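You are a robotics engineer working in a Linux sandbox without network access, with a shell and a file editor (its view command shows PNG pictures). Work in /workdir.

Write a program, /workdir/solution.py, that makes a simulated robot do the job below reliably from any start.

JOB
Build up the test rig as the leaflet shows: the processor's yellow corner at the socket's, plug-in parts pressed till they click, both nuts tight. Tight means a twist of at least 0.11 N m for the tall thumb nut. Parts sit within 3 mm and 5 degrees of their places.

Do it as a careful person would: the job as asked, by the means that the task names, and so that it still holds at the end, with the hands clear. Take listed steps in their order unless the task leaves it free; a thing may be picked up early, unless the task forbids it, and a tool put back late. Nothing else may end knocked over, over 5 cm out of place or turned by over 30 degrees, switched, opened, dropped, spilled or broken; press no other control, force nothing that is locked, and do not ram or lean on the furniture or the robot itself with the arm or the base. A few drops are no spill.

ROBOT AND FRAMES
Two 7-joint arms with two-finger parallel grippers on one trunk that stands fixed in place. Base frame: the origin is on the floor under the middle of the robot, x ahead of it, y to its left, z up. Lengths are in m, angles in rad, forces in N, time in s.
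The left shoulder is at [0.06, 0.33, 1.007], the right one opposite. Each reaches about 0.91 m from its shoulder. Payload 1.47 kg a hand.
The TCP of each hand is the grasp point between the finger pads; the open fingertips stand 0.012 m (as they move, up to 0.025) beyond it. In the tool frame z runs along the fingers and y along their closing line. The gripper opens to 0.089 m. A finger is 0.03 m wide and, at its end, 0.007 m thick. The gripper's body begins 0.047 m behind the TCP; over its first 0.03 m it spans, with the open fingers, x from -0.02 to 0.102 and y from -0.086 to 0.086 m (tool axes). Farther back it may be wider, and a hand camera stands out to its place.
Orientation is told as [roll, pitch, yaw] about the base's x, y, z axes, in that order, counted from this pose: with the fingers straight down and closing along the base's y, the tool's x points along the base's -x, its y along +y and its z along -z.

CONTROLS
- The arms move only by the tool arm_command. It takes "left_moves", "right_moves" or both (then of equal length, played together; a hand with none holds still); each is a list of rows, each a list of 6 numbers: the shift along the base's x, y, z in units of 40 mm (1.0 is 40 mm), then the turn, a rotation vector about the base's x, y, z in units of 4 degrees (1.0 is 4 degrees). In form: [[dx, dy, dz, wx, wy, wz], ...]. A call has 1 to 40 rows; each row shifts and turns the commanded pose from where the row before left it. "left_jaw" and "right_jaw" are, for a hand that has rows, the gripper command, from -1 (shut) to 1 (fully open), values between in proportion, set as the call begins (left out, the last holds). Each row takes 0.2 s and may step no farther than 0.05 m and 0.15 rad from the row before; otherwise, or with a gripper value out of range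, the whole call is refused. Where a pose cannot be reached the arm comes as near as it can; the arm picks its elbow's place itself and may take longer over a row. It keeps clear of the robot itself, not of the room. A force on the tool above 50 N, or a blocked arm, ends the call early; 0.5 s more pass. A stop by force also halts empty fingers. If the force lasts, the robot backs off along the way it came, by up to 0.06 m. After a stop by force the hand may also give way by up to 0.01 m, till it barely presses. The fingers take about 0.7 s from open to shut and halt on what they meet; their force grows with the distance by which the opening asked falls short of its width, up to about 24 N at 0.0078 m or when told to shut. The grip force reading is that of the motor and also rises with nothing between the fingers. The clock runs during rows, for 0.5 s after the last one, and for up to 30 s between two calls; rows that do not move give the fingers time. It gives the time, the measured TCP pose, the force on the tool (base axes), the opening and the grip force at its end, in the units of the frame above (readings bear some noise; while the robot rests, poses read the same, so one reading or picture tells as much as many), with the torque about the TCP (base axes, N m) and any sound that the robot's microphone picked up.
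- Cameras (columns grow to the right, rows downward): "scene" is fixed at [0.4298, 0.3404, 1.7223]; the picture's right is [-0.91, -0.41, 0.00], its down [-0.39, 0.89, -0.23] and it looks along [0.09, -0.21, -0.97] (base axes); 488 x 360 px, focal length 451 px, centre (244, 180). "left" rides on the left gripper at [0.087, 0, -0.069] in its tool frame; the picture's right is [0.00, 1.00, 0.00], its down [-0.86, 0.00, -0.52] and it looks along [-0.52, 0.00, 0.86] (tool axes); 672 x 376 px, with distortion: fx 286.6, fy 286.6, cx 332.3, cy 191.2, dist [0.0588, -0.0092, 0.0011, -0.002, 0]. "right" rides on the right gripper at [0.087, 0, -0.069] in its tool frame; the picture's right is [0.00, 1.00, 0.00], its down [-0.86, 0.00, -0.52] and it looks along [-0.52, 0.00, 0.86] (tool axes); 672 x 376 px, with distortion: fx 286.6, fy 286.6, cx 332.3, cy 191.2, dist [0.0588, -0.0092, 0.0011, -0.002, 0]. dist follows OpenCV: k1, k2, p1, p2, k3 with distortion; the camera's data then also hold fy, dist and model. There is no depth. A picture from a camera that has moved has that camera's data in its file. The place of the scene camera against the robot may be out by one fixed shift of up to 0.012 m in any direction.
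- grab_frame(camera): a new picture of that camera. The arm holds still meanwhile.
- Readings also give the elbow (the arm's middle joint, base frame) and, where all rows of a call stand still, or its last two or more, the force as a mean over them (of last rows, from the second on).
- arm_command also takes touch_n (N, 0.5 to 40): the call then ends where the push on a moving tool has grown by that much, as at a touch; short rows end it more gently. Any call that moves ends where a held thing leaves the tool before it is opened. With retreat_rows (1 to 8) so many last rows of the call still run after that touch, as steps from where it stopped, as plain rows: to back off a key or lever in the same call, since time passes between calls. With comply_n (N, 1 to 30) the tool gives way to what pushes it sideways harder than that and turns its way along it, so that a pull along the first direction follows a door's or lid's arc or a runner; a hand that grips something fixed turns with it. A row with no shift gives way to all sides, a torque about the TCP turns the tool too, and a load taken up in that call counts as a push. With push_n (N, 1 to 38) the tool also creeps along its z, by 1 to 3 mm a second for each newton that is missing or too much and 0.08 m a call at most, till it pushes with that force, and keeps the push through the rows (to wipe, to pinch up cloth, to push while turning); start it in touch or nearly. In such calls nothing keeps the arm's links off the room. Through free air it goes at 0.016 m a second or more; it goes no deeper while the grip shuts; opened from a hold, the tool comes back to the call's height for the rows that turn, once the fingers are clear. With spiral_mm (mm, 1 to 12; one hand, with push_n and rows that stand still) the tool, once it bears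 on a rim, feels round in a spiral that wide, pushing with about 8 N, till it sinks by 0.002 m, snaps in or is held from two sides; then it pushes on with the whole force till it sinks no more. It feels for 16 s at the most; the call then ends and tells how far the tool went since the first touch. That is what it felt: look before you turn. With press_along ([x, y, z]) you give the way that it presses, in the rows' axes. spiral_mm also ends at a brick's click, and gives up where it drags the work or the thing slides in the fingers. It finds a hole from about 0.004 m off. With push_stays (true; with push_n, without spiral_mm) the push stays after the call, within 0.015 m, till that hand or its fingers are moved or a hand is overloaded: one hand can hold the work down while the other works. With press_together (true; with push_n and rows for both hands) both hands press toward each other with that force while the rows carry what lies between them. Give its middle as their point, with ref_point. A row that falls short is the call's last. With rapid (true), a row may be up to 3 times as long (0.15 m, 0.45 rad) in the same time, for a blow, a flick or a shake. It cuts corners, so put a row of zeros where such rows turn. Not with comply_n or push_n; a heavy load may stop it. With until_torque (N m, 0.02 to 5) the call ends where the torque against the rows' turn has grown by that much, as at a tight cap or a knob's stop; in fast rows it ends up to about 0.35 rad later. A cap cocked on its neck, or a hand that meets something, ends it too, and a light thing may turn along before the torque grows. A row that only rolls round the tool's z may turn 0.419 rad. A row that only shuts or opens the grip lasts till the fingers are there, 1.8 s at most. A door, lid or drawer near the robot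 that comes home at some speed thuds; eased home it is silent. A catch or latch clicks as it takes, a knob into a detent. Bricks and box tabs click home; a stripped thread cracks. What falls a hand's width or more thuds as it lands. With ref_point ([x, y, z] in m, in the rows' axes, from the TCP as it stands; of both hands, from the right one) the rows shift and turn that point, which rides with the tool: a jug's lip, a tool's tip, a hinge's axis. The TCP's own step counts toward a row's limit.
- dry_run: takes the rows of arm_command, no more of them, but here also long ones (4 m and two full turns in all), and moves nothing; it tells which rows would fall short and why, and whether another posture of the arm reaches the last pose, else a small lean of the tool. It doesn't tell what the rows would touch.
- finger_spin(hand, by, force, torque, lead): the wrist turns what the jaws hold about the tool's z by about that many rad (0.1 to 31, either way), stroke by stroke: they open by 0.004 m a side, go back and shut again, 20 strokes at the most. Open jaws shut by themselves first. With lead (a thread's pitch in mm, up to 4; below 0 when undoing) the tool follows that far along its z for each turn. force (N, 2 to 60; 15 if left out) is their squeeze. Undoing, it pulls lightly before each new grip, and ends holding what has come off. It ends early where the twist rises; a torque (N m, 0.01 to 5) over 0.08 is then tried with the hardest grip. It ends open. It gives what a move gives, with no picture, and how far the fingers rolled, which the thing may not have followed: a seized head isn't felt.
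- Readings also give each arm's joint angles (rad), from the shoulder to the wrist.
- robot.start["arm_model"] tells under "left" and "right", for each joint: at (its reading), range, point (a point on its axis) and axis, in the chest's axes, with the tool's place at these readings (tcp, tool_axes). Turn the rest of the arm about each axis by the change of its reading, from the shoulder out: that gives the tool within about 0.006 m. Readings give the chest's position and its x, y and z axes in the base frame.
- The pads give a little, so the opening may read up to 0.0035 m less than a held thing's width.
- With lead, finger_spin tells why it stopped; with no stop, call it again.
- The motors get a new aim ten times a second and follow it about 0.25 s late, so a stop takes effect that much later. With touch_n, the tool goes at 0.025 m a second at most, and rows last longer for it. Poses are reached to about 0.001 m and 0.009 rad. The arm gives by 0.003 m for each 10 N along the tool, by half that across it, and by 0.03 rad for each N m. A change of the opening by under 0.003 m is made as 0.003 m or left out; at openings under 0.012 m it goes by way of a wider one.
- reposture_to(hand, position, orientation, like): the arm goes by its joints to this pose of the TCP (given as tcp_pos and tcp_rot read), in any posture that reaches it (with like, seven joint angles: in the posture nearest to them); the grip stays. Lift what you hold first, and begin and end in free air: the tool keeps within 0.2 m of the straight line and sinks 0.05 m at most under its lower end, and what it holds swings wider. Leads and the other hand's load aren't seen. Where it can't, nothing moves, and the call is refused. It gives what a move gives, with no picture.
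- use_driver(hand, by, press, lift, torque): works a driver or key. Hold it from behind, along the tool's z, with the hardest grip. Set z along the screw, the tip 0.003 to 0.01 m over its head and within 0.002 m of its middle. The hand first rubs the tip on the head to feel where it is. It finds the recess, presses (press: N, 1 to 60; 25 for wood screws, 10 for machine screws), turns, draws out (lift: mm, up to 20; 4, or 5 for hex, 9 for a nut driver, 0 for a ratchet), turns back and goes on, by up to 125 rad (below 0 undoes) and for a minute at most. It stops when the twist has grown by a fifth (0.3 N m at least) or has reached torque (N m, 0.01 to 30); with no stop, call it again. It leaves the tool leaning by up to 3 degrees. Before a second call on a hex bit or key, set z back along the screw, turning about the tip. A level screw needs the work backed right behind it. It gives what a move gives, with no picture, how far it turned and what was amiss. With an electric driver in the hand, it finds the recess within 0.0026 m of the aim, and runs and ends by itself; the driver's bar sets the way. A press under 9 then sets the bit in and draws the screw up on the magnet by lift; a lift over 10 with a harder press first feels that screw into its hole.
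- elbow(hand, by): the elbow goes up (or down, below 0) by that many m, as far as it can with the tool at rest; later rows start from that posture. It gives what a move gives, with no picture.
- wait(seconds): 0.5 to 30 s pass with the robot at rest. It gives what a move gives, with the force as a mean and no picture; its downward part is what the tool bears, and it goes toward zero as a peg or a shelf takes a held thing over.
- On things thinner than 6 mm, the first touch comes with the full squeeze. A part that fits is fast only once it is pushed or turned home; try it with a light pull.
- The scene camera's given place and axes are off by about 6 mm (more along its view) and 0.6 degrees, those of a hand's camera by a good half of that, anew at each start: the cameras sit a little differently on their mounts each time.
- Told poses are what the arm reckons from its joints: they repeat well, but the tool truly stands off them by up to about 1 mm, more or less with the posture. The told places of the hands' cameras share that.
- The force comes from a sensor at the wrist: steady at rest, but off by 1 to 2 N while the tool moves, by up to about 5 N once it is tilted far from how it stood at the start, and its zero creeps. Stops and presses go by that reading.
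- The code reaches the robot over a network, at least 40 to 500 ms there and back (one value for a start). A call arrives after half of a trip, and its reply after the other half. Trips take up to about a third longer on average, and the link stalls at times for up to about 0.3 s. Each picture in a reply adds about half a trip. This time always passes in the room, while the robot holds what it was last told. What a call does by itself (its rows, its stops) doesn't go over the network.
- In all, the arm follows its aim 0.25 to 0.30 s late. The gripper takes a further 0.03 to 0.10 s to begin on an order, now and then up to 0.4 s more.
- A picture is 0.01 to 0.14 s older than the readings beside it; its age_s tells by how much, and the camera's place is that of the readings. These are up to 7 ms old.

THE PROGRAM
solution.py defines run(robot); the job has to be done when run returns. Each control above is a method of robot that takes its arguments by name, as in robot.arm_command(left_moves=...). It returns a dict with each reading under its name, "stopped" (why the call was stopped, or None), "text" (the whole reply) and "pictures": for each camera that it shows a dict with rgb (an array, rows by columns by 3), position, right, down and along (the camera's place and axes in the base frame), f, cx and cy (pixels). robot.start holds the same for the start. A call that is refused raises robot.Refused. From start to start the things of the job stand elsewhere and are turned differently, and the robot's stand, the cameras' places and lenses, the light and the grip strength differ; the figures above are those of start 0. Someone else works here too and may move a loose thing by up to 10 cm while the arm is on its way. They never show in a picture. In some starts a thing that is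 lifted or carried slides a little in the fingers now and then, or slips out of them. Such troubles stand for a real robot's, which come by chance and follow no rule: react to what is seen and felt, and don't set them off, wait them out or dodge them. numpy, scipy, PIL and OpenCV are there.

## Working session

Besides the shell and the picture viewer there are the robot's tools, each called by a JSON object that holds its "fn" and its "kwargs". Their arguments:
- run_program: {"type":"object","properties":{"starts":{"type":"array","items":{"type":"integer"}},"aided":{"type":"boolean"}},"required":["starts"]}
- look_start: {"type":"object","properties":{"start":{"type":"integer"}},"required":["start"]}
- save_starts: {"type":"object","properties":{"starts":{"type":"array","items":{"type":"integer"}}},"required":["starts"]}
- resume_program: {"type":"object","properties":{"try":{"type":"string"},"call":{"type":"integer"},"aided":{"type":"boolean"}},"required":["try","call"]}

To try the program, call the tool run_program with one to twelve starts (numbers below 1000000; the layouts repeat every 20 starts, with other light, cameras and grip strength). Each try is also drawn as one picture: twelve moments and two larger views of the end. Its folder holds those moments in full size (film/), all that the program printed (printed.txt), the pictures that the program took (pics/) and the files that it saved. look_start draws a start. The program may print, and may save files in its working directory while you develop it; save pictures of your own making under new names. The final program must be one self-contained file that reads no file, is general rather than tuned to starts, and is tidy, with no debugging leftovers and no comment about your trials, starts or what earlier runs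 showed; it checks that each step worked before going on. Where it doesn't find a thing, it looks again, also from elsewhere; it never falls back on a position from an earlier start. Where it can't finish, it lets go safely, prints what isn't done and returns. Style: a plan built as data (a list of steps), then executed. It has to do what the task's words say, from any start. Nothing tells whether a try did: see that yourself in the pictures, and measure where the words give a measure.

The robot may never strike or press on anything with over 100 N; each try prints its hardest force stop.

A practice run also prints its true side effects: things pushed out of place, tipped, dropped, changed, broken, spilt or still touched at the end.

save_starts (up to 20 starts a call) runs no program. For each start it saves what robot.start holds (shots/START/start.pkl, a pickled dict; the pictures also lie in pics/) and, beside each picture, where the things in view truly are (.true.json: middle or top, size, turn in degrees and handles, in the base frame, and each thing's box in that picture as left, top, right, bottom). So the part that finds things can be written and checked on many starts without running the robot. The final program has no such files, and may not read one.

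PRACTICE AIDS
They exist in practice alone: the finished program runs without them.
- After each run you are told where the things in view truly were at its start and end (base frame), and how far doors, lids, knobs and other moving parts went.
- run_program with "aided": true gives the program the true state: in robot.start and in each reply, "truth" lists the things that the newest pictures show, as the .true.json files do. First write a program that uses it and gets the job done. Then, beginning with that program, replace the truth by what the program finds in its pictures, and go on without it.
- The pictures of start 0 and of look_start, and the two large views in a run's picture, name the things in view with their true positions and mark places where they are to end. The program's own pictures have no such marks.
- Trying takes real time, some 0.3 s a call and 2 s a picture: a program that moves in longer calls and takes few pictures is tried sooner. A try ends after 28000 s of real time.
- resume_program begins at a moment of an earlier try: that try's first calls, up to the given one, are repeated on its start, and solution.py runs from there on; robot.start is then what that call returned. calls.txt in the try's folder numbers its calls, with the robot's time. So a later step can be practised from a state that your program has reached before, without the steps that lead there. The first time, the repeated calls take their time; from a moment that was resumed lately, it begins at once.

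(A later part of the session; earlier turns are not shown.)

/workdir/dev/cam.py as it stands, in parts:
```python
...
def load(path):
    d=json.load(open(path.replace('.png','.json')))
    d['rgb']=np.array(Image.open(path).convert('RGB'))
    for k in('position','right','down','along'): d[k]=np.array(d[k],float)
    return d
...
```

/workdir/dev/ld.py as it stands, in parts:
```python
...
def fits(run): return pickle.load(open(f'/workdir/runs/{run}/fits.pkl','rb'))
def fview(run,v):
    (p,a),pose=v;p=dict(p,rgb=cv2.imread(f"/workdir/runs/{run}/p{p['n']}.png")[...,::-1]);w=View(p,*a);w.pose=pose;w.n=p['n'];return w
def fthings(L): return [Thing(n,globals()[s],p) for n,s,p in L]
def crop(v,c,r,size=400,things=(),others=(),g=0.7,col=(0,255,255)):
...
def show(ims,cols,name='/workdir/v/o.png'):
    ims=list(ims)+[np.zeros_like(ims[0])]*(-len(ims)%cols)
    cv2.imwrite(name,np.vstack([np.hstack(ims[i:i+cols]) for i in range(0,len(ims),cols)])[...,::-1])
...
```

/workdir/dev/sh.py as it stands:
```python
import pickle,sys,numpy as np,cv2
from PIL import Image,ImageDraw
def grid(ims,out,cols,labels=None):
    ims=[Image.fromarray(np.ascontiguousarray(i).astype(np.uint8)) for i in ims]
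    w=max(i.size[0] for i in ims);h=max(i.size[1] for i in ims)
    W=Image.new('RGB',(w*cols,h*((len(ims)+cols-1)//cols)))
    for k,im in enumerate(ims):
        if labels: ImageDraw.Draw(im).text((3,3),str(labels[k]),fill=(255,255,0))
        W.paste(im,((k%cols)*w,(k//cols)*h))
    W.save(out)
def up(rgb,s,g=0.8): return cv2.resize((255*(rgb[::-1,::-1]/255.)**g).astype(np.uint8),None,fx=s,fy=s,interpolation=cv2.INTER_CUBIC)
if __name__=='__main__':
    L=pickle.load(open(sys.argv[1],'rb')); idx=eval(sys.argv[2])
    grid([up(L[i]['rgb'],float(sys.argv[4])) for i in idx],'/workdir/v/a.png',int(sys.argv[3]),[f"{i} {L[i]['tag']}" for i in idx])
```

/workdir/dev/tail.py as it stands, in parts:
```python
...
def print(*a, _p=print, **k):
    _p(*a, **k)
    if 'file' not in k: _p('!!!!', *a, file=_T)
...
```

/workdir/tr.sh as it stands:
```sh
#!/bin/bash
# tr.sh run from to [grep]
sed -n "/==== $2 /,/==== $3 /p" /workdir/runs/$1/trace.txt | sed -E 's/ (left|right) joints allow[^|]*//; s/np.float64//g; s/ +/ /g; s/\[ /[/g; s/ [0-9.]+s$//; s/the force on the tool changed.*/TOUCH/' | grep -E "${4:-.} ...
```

```bash
cd /workdir; python - <<'E'
import pickle,numpy as np
R=pickle.load(open('dev/locstats.pkl','rb'))
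for r in R:
    if r['q']>0.45 and (r['g']/r['area']<0.3 or r['q']<0.6 or r['sinks']>3.5):
        print(r['run'][0:3]+':'+r['run'][9:],r['k'],r['sh'][:6],f"q{r['q']:.2f} n{r['n']} sh{r['g']/r['area']:.2f} h{r['hover']:.0f} d{r['dips']:.0f} s{r['sinks']:.0f}",r['rel'].round().astype(int),round(r['mid'][2]),r['nv'],round(r['last']))
import collections
D=collections.defaultdict(list)
for r in R:
    if r['q']>0.6: D[r['sh']].append(round(r['g']/r['area'],2))
for k,v in D.items(): print(k,[float(x) for x in sorted(v)])
E
```

```text
012:6 61 BEEPER q0.86 n356 sh0.63 h-7 d7 s7 [-130  209] 752 4 45
012:6 62 BEEPER q0.88 n380 sh0.63 h-7 d7 s7 [-130  209] 752 4 0
013:10 92 PROCES q0.99 n1429 sh0.30 h0 d-0 s-0 [-191    5] 743 4 0
013:10 144 COOLER q0.95 n2733 sh0.28 h-1 d1 s1 [ -68 -199] 751 4 1
013:10 274 STARTE q0.82 n620 sh0.28 h-1 d1 s1 [-71 382] 750 4 1
013:11 187 GRAPHI q0.73 n560 sh0.15 h-47 d47 s43 [ 74 111] 739 4 111
013:11 205 GRAPHI q0.59 n644 sh0.32 h-32 d42 s30 [ 75 112] 738 4 5
013:11 247 FLASH q0.75 n663 sh0.19 h-19 d21 s21 [134 130] 742 4 141
013:11 258 FLASH q0.50 n1598 sh0.07 h1 d-2 s-2 [141 134] 754 4 8
013:11 267 FLASH q0.45 n587 sh0.23 h8 d-5 s-6 [140 127] 762 4 140
013:11 278 FLASH q0.87 n1058 sh0.39 h-10 d9 s9 [133 135] 751 4 10
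013:11 280 FLASH q0.63 n5 sh-0.00 h-28 d30 s30 [-104  220] 731 4 33
013:11 291 FLASH q0.69 n52 sh-0.01 h-31 d33 s33 [-128  226] 728 4 25
013:8 89 PROCES q0.88 n1266 sh0.24 h18 d-18 s-18 [ -91 -168] 760 4 0
013:8 96 PROCES q0.87 n1266 sh0.24 h18 d-18 s-18 [ -90 -168] 761 4 1
013:8 103 PROCES q0.99 n1198 sh0.16 h0 d-0 s-0 [191  33] 743 4 1
013:8 110 PROCES q1.00 n1198 sh0.17 h0 d-0 s-0 [191  33] 743 4 1
013:8 117 PROCES q0.99 n1198 sh0.19 h0 d-0 s-0 [192  33] 743 4 1
013:8 124 PROCES q1.00 n1198 sh0.20 h0 d-0 s-0 [192  32] 743 4 1
013:8 131 PROCES q0.99 n1198 sh0.21 h-0 d0 s0 [193  31] 743 4 1
013:8 138 PROCES q0.99 n1198 sh0.20 h-0 d0 s0 [193  31] 742 4 0
013:8 148 COOLER q0.94 n2510 sh0.25 h-1 d1 s1 [  33 -190] 752 4 1
013:9 44 MEMORY q0.82 n2320 sh0.29 h-31 d31 s0 [ 70 218] 753 4 1
013:9 113 CLOCK q0.92 n1153 sh0.22 h-10 d1 s1 [-138    1] 743 4 58
013:9 222 NETWOR q0.77 n1790 sh0.30 h0 d0 s0 [154 167] 754 4 84
013:9 262 FLASH q0.69 n537 sh0.19 h-49 d45 s-0 [ 73 160] 787 4 41
013:9 288 FLASH q0.48 n490 sh-0.12 h-7 d8 s-29 [-30 -90] 790 4 148
013:9 299 FLASH q0.49 n220 sh0.11 h-39 d39 s8 [-49 -71] 755 4 27
013:9 306 FLASH q0.69 n284 sh0.00 h-26 d27 s-10 [-25 -84] 778 4 6
014:20 71 COOLER q0.91 n2640 sh0.28 h-1 d1 s1 [ -15 -205] 751 4 1
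014:20 75 COOLER q0.89 n2705 sh0.28 h-1 d1 s1 [  -6 -202] 751 4 10
015:4 59 PROCES q0.60 n503 sh0.28 h-1 d1 s-7 [-56 -66] 768 4 65
015:4 96 COOLER q0.91 n2758 sh0.24 h-0 d0 s0 [  50 -165] 752 4 30
015:5 149 GRAPHI q0.55 n1406 sh0.52 h1 d3 s-1 [139 210] 774 4 10
015:5 185 GRAPHI q0.56 n1206 sh0.54 h-30 d44 s-0 [135 209] 773 4 0
015:5 192 GRAPHI q0.54 n1479 sh0.58 h-34 d44 s1 [134 210] 773 4 3
015:6 91 PROCES q0.86 n1245 sh0.28 h-4 d-1 s-1 [-131  -74] 751 4 28
015:6 109 COOLER q0.95 n2603 sh0.27 h-1 d1 s1 [ -63 -191] 752 4 28
015:6 111 COOLER q0.96 n2707 sh0.28 h-0 d0 s0 [ -63 -191] 752 4 0
015:7 290 NETWOR q0.77 n1135 sh0.26 h-63 d-0 s-3 [104 204] 760 4 115
017:28 185 NETWOR q0.74 n883 sh0.27 h0 d1 s1 [ 97 209] 754 4 111
017:28 243 FLASH q0.53 n430 sh-0.15 h-77 d78 s73 [ 49 192] 715 4 24
017:29 182 STARTE q0.91 n685 sh0.24 h-1 d1 s1 [169 -29] 746 4 47
017:29 197 STARTE q0.83 n740 sh0.21 h-1 d2 s2 [169 -29] 746 4 0
022:44 177 GRAPHI q0.71 n1607 sh0.45 h-11 d17 s11 [169 227] 777 3 93
022:44 180 GRAPHI q0.51 n661 sh0.24 h-0 d7 s7 [112 379] 756 4 301
022:44 181 GRAPHI q0.83 n402 sh0.11 h22 d0 s0 [ 89 412] 771 4 221
022:44 200 GRAPHI q0.55 n388 sh0.09 h21 d-13 s-13 [294   3] 781 4 295
022:44 217 GRAPHI q0.54 n387 sh0.08 h22 d-13 s-13 [293   3] 782 4 1
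022:44 265 GRAPHI q0.78 n1764 sh0.27 h-2 d6 s6 [-187  -75] 748 4 35
022:44 269 GRAPHI q0.58 n386 sh0.09 h25 d-9 s-9 [299  33] 781 4 320
022:44 286 GRAPHI q0.58 n387 sh0.09 h24 d-9 s-9 [299  33] 781 4 0
022:44 288 GRAPHI q0.60 n448 sh0.13 h-0 d10 s10 [155 351] 751 3 169
022:44 306 GRAPHI q0.73 n298 sh0.05 h26 d-9 s-9 [311 -18] 812 4 33
022:44 310 GRAPHI q0.57 n363 sh0.10 h26 d-19 s-19 [295  18] 786 4 306
022:44 327 GRAPHI q0.57 n372 sh0.09 h24 d-16 s-16 [296  18] 784 4 1
022:44 329 GRAPHI q0.54 n508 sh0.12 h-13 d14 s14 [155 357] 735 3 174
022:44 330 GRAPHI q0.50 n289 sh0.07 h2 d-1 s-1 [328  -6] 774 4 315
022:44 347 GRAPHI q0.52 n365 sh0.07 h9 d1 s1 [325  -5] 779 4 3
022:44 351 GRAPHI q0.50 n416 sh0.07 h18 d-6 s-6 [338  28] 773 4 344
022:44 368 GRAPHI q0.50 n415 sh0.07 h18 d-6 s-6 [338  28] 772 4 0
022:44 370 GRAPHI q0.59 n439 sh0.12 h-5 d13 s13 [117 398] 743 3 201
022:44 371 GRAPHI q0.55 n440 sh0.11 h-36 d49 s49 [315  30] 759 4 329
022:44 373 GRAPHI q0.53 n1401 sh0.25 h-5 d1 s1 [-182  -73] 751 4 90
022:44 388 GRAPHI q0.78 n1806 sh0.32 h-2 d5 s5 [-187  -76] 749 4 5
022:44 389 GRAPHI q0.49 n700 sh0.20 h6 d3 s3 [107 380] 759 4 297
022:44 407 GRAPHI q0.45 n732 sh0.22 h-57 d42 s42 [-171  -58] 731 4 147
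022:44 408 GRAPHI q0.78 n364 sh0.13 h5 d3 s3 [111 386] 755 4 241
022:45 92 PROCES q0.99 n1431 sh0.30 h0 d-0 s-0 [-157   23] 743 4 0
MEMORY [0.28999999165534973, 0.30000001192092896, 0.3100000023841858, 0.3199999928474426, 0.3400000035762787, 0.3400000035762787, 0.3499999940395355, 0.3499999940395355, 0.3499999940395355, 0.46000000834465027, 0.49000000953674316, 0.5199999809265137, 0.5400000214576721, 0.6399999856948853, 0.6399999856948853, 0.6700000166893005]
CLOCK [0.2199999988079071, 0.3100000023841858, 0.33000001311302185, 0.41999998688697815, 0.550000011920929, 0.5600000023841858, 0.6000000238418579, 0.6000000238418579, 0.6000000238418579, 0.6000000238418579, 0.6100000143051147, 0.6100000143051147, 0.6100000143051147, 0.6100000143051147, 0.6200000047683716, 0.6200000047683716, 0.6299999952316284, 0.6299999952316284, 0.7099999785423279, 0.7099999785423279, 0.7200000286102295, 0.7400000095367432]
FLASH [-0.009999999776482582, -0.0, 0.0, 0.1899999976158142, 0.1899999976158142, 0.3100000023841858, 0.3799999952316284, 0.38999998569488525, 0.4300000071525574, 0.5299999713897705, 0.5299999713897705, 0.6100000143051147, 0.6200000047683716, 0.6200000047683716, 0.6299999952316284, 0.6299999952316284, 0.699999988079071]
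DISPLAY [0.47999998927116394, 0.5, 0.7099999785423279, 0.7799999713897705, 0.7799999713897705, 0.7900000214576721]
LONG_SINK [0.44999998807907104, 0.46000000834465027, 0.47999998927116394, 0.6299999952316284, 0.6700000166893005]
BEEPER [0.5199999809265137, 0.5400000214576721, 0.5899999737739563, 0.6000000238418579, 0.6000000238418579, 0.6299999952316284, 0.6299999952316284, 0.6299999952316284, 0.6600000262260437, 0.6600000262260437, 0.6899999976158142, 0.699999988079071]
NETWORK [0.25999999046325684, 0.27000001072883606, 0.30000001192092896, 0.3199999928474426, 0.3199999928474426, 0.4099999964237213, 0.46000000834465027, 0.5099999904632568, 0.5299999713897705, 0.550000011920929, 0.6299999952316284, 0.699999988079071, 0.699999988079071]
STARTER [0.20999999344348907, 0.23999999463558197, 0.2800000011920929, 0.3199999928474426, 0.38999998569488525, 0.4399999976158142, 0.4399999976158142, 0.46000000834465027, 0.5799999833106995, 0.6200000047683716, 0.6200000047683716, 0.6200000047683716, 0.6299999952316284, 0.6399999856948853, 0.6499999761581421, 0.6499999761581421, 0.6499999761581421, 0.6499999761581421, 0.6499999761581421, 0.6600000262260437, 0.6600000262260437, 0.6700000166893005, 0.6899999976158142]
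SQUARE_SINK [0.3700000047683716, 0.3799999952316284, 0.4099999964237213, 0.4099999964237213, 0.44999998807907104]
PROCESSOR [0.1599999964237213, 0.17000000178813934, 0.1899999976158142, 0.20000000298023224, 0.20000000298023224, 0.20999999344348907, 0.23999999463558197, 0.23999999463558197, 0.2800000011920929, 0.30000001192092896, 0.30000001192092896, 0.3100000023841858, 0.3100000023841858, 0.3199999928474426, 0.3199999928474426, 0.33000001311302185, 0.33000001311302185, 0.3400000035762787, 0.3400000035762787, 0.3700000047683716, 0.3799999952316284, 0.6200000047683716, 0.6299999952316284, 0.6600000262260437, 0.6700000166893005, 0.6700000166893005, 0.699999988079071]
COOLER [0.23999999463558197, 0.25, 0.27000001072883606, 0.2800000011920929, 0.2800000011920929, 0.2800000011920929, 0.2800000011920929]
NUT [0.3700000047683716, 0.41999998688697815, 0.4300000071525574, 0.44999998807907104, 0.46000000834465027, 0.46000000834465027, 0.4699999988079071, 0.4699999988079071, 0.49000000953674316, 0.49000000953674316, 0.5, 0.5099999904632568, 0.5099999904632568, 0.5199999809265137, 0.5299999713897705, 0.5299999713897705, 0.550000011920929, 0.5600000023841858]
FAN [0.5600000023841858, 0.5699999928474426, 0.5799999833106995, 0.5899999737739563]
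GRAPHICS [0.05000000074505806, 0.10999999940395355, 0.12999999523162842, 0.12999999523162842, 0.15000000596046448, 0.27000001072883606, 0.3199999928474426, 0.3799999952316284, 0.44999998807907104, 0.47999998927116394, 0.5, 0.5, 0.5099999904632568, 0.5099999904632568, 0.5099999904632568, 0.5099999904632568, 0.5199999809265137, 0.5199999809265137, 0.5299999713897705, 0.5299999713897705, 0.5299999713897705, 0.5400000214576721, 0.5400000214576721, 0.550000011920929, 0.550000011920929, 0.5600000023841858, 0.5899999737739563, 0.6000000238418579, 0.6000000238418579]
```

```bash
cd /workdir; cat > dev/y2.py <<'E'
exec(open('/workdir/dev/ld.py').read())
run='022_start44';F=fits(run);out=[]
for k in (265,177):
    f=F[k];V=[fview(run,v) for v in f['views']];T=fthings(f['things'])[0];O=fthings(f['others'])
    print(T.pose)
    for v in V[:4]: out.append(crop(v,T.middle,110,380,[T],O))
    out+=[np.zeros_like(out[0])]*(4-len(V))
show(out,4)
E
python dev/y2.py
```

```text
[[ -0.1    0.93  -0.36 426.71]
 [ -0.     0.37   0.93 -30.07]
 [  0.99   0.1   -0.04 754.52]
 [  0.     0.     0.     1.  ]]
[[  1.     0.05   0.08 766.14]
 [ -0.06   0.99   0.1  303.12]
 [ -0.08  -0.11   0.99 741.92]
 [  0.     0.     0.     1.  ]]
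```

View /workdir/v/o.png

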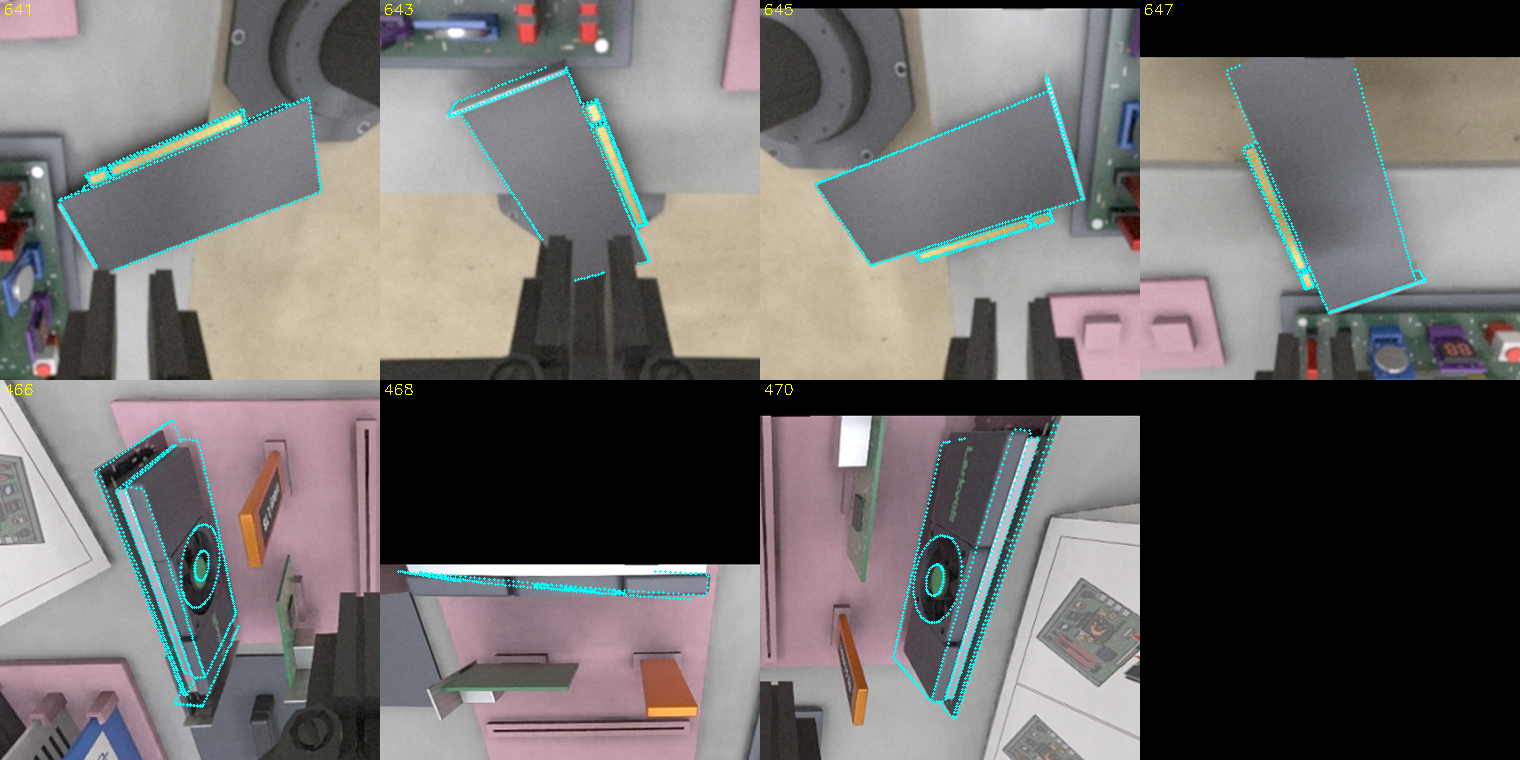

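```bash
cd /workdir; ./tr.sh 022_start45 2 3 '.' 210 | head -120
```

```text
==== 2 processor (call 107)
 route take install ('r', (2.1), 'w40.3/54.3', '', 'slant', 0, 0, array([0., 0., 24.]), array([0., 0., -1.]))
108 229s arm_ r [599.2 -54.1 875. ] F [0.5 0. -0.1] w 36.0 
109 232s repo r [443.4 -203. 875.9] F [0.1 0.3 -0.1] w 36.0 
110 233s arm_ r {'right_jaw': 0.22} [443.6 -202.7 875.9] F [0. 0.3 -0.3] w 54.0 
111 pic right
 fit#53 track tray q0.96 n849 [-0.28 -1.43 -1.02 0.05 0.16 -0.08]
 fit#54 sight processor q0.99 n298 [0.02 0.05 0.01 -0. 0. 0.04]
112 238s arm_ r {'touch_n': 5} [443. -203.9 801.1] F [-0.2 0. -0.1] w 54.0 
113 pic right
 fit#55 track tray q0.95 n770 [0.45 0.06 -0.54 -0.12 0.13 0.03]
 fit#56 sight processor q0.97 n298 [0. 0.05 0.02 -0.03 0.01 0.1 ]
114 240s arm_ r {'touch_n': 5} [443.5 -203.8 790.4] F [0. 0.3 0.3] w 54.0 
115 pic right
 fit#57 track tray q0.92 n692 [-0.31 -0.2 -1. -0.16 0.23 -0.04]
 fit#58 sight processor q0.94 n298 [-0. 0.02 0.01 -0.03 0.01 -0.01]
116 242s arm_ r {'touch_n': 3.0} [443.2 -204.6 780.6] F [0. 0.1 -0.2] w 54.0 
 * short -0.03
117 244s arm_ r {'right_jaw': -1.0} [443.6 -203.7 780.6] F [-0.2 0.2 -0.2] w 39.9 
118 245s arm_ r [443.5 -204.1 789.9] F [0.1 0.1 -0.7] w 39.9 
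 * lifted [0.1 0. -0.5]
119 247s arm_ r [443. -204.2 875. ] F [0. 0.2 -0.9] w 39.9 
120 249s repo r [510.4 -21.3 875.8] F [-0.1 -0.1 -0.4] w 39.9 
121 pic right
 fit#59 track rig q0.91 n2850 [0.19 -0.11 -0.11 -0.05 -0.07 -0.01]
122 254s arm_ r {'touch_n': 5} [510.2 -19.1 815.1] F [0. -0.2 -0.1] w 39.9 
123 pic right
 fit#60 track rig q0.85 n2677 [-0.56 0.13 -0.14 -0.05 0.06 0. ]
124 257s arm_ r {'touch_n': 5} [509.9 -19.7 800.8] F [0.3 0.2 -0.3] w 39.9 
125 pic right
 fit#61 track rig q0.80 n2516 [0.42 0.08 0.06 -0.04 -0.01 0.04]
126 260s arm_ r {'touch_n': 3.0} [510.4 -19. 794.8] F [0.2 0.1 -0.4] w 39.9 
127 261s arm_ r [510.4 -19. 794.9] F [0.2 0. -0.3] w 39.9 
128 262s arm_ r [509.9 -20.1 794.9] F [0.3 0.3 -0.3] w 39.9 
129 264s arm_ r {'touch_n': 2.5} [510. -19.8 790.1] F [-0.2 0.2 0. ] w 39.9 stopped in row 5 (right hand): TOUCH
 * touch 3.98 [-0.2 0.2 0. ]
 * pressed 3.98
130 265s arm_ r {'right_jaw': 0.09} [510. -19.8 790. ] F [-0.2 0.3 0. ] w 48.9 
131 267s arm_ r [510. -20.1 835.2] F [0.1 0.4 -0.2] w 48.9 
132 pic right
 fit#62 track rig q0.88 n3216 [0.07 -0.34 -0.11 -0.1 -0.01 -0.06]
133 269s arm_ r [509.9 -19.5 875.6] F [0.2 0.1 -0.4] w 48.9 
134 272s repo r [509.9 -20.7 874.9] F [0.2 0.1 -0.3] w 48.9 
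135 274s arm_ r {'right_jaw': -0.55} [510.1 -20.8 875. ] F [0.2 0.2 -0.4] w 20.1 
136 pic right
 fit#63 is_seated processor q0.97 n651 [-0.18 1.56 2.1 4.5 0.41 0.17]
 * seated 0.97 [-0.18 1.56 2.1 4.5 0.41 0.17]
!!!! processor: it is not in its seat
137 276s repo r [510.7 -21.2 875.4] F [0.3 0.1 -0.2] w 20.1 
138 pic right
139 280s repo r [510.6 -20.9 875.5] F [-0.1 0.3 -0.2] w 20.1 
140 pic right
141 283s repo r [510.7 -20.3 875.7] F [-0.2 0.2 -0.3] w 20.1 
142 pic right
143 286s repo r [510.6 -20.4 875.9] F [-0.1 0.2 -0.4] w 20.1 
144 pic right
 * locate#64 q0.97 s607550 [509.92 -19.28 766.2 ] tilt 4
 route take set_down ('r', (5.5), 'w40.3/50.3', 'g', 'slant', 12, 9, array([-0., 3., 25.]), array([0. , 0.1, -1. ]))
145 310s repo r [510.1 -17.9 877.9] F [0.5 0.4 0. ] w 20.1 
146 312s arm_ r {'right_jaw': 0.13} [510. -18. 877.9] F [0.6 0.1 -0.1] w 50.1 
147 pic right
 fit#65 follow processor q0.97 n1451 [0. 0.04 0.15 -0. -0. 0.02]
 fit#66 follow processor q0.97 n285 [0.01 0.14 0.07 -0. -0. 0.17]
148 316s arm_ r {'touch_n': 5} [509.6 -16.7 812. ] F [0.4 0.3 0.1] w 50.1 
149 pic right
 fit#67 follow processor q0.97 n1728 [-0.02 -0.13 0.05 0. -0. -0.14]
 fit#68 follow processor q0.96 n273 [-0.06 0.18 0.02 0. 0. -0.03]
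150 318s arm_ r {'touch_n': 5} [510.1 -17.3 801.2] F [0.3 0.6 0.1] w 50.1 
151 pic right
 fit#69 follow processor q0.97 n1993 [0.07 -0.17 -0.08 0. -0. 0.03]
 fit#70 follow processor q0.96 n265 [0.04 -0.06 -0.07 0. 0. -0.04]
152 320s arm_ r {'touch_n': 3.0} [510.3 -17.4 792.3] F [0.3 0.2 0.1] w 50.1 
153 322s arm_ r {'touch_n': 2} [509.7 -17.6 785. ] F [0.4 0.2 -0.1] w 50.1 
154 324s arm_ r [510.2 -17.4 786.5] F [0.6 0.2 -0.1] w 50.1 
 * short -2.91
155 325s arm_ r {'right_jaw': -1.0} [510.2 -17.3 786.5] F [2.1 0.2 -0.1] w 48.9 
156 326s arm_ r {'right_jaw': 0.13} [510.2 -17.2 786.5] F [0.3 0.2 -0.2] w 50.4 
157 328s arm_ r [510.4 -17.5 809.6] F [0.4 0.3 -0.2] w 50.4 
158 329s arm_ r [510.5 -17.2 877.4] F [0.3 0.3 0. ] w 50.4 
159 332s repo r [329.9 -480. 1000.3] F [0.3 0.6 -0.5] w 50.4 
160 334s repo l [399.3 108.2 1036.5] F [-0.2 0.5 0.5] w 20.1 
161 pic left
162 337s repo l [618.7 104.6 1036.9] F [-0.1 0. 0.4] w 20.1 
163 pic left
164 340s repo l [330.6 479.2 999.7] F [0.1 0.1 0. ] w 20.1 
165 343s repo r [398.8 -169.3 1035.7] F [0. 1.2 0.1] w 50.4 
166 344s arm_ r {'right_jaw': -0.55} [399.1 -169.8 1035.9] F [-0.2 0.9 0.3] w 20.4 
167 pic right
168 347s repo r [617.2 -167.7 1036.2] F [0.1 0.7 0.2] w 20.4 
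169 pic right
 search rig 0.56 (array([546.21, -31.81]), 0)
 search tray 0.82 (array([440.87, -241.52]), 0)
 search holder 0.77 (array([586.54, 179.87]), 0)
 search cooler 0.63 (array([534.53, -217.57]), 180)
 search fan 0.93 (array([645.67, -239.82]), 90)
!!!! processor: the fingers did not close on it
170 366s repo r [509.4 -19.5 875.6] F [0.2 0.7 -0.3] w 20.4 
171 pic right
172 370s repo r [509.3 -19.5 875.7] F [0.1 0.4 -0.3] w 20.4 
173 pic right
174 373s repo r [510.1 -19.5 875.3] F [0.5 0.4 -0.3] w 20.4 
175 pic right
176 376s repo r [510.1 -19.5 875.2] F [0. 0.6 -0.3] w 20.4 
177 pic right
 * locate#71 q0.98 s631971 [509.91 -19.3 766.72] tilt 4
 route take install ('l', (12.2), 'w35.4/45.4', 'g', 'slant', 4, 1, array([4., -0., 28.]), array([0., -0., -1.]))
178 396s repo r [329.7 -479.9 999.4] F [0.5 0.4 -0.1] w 20.4 
179 401s repo l [513.8 -23.2 876.7] F [-0.1 -0.1 0. ] w 20.1 
180 402s arm_ l {'left_jaw': 0.02} [514.4 -22.7 876.4] F [0. 0. -0.1] w 44.7 
181 pic left
 fit#72 follow processor q0.98 n1468 [0.11 0.04 0.2 0. 0. -0.02]
 fit#73 follow processor q0.99 n294 [0.38 0.15 -0.06 -0. 0. 0.09]
182 407s arm_ l {'touch_n': 5} [514.5 -22.3 809.4] F [-0.1 0.1 0. ] w 44.7 
183 pic left
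 fit#74 follow processor q0.97 n1752 [-0.36 -0.14 0.13 0. -0. -0.09]
 fit#75 follow processor q0.92 n284 [0.06 0.04 0.03 0. -0. -0.02]
184 409s arm_ l {'touch_n': 5} [513.9 -21.8 798.4] F [-0.1 -0.1 0.1] w 44.7 
185 pic left
 fit#76 follow processor q0.95 n2046 [-0.09 0.01 -0.18 0. -0. 0.05]
 fit#77 follow processor q0.89 n285 [-0.43 0.25 -0.3 0. -0. -0.11]
```

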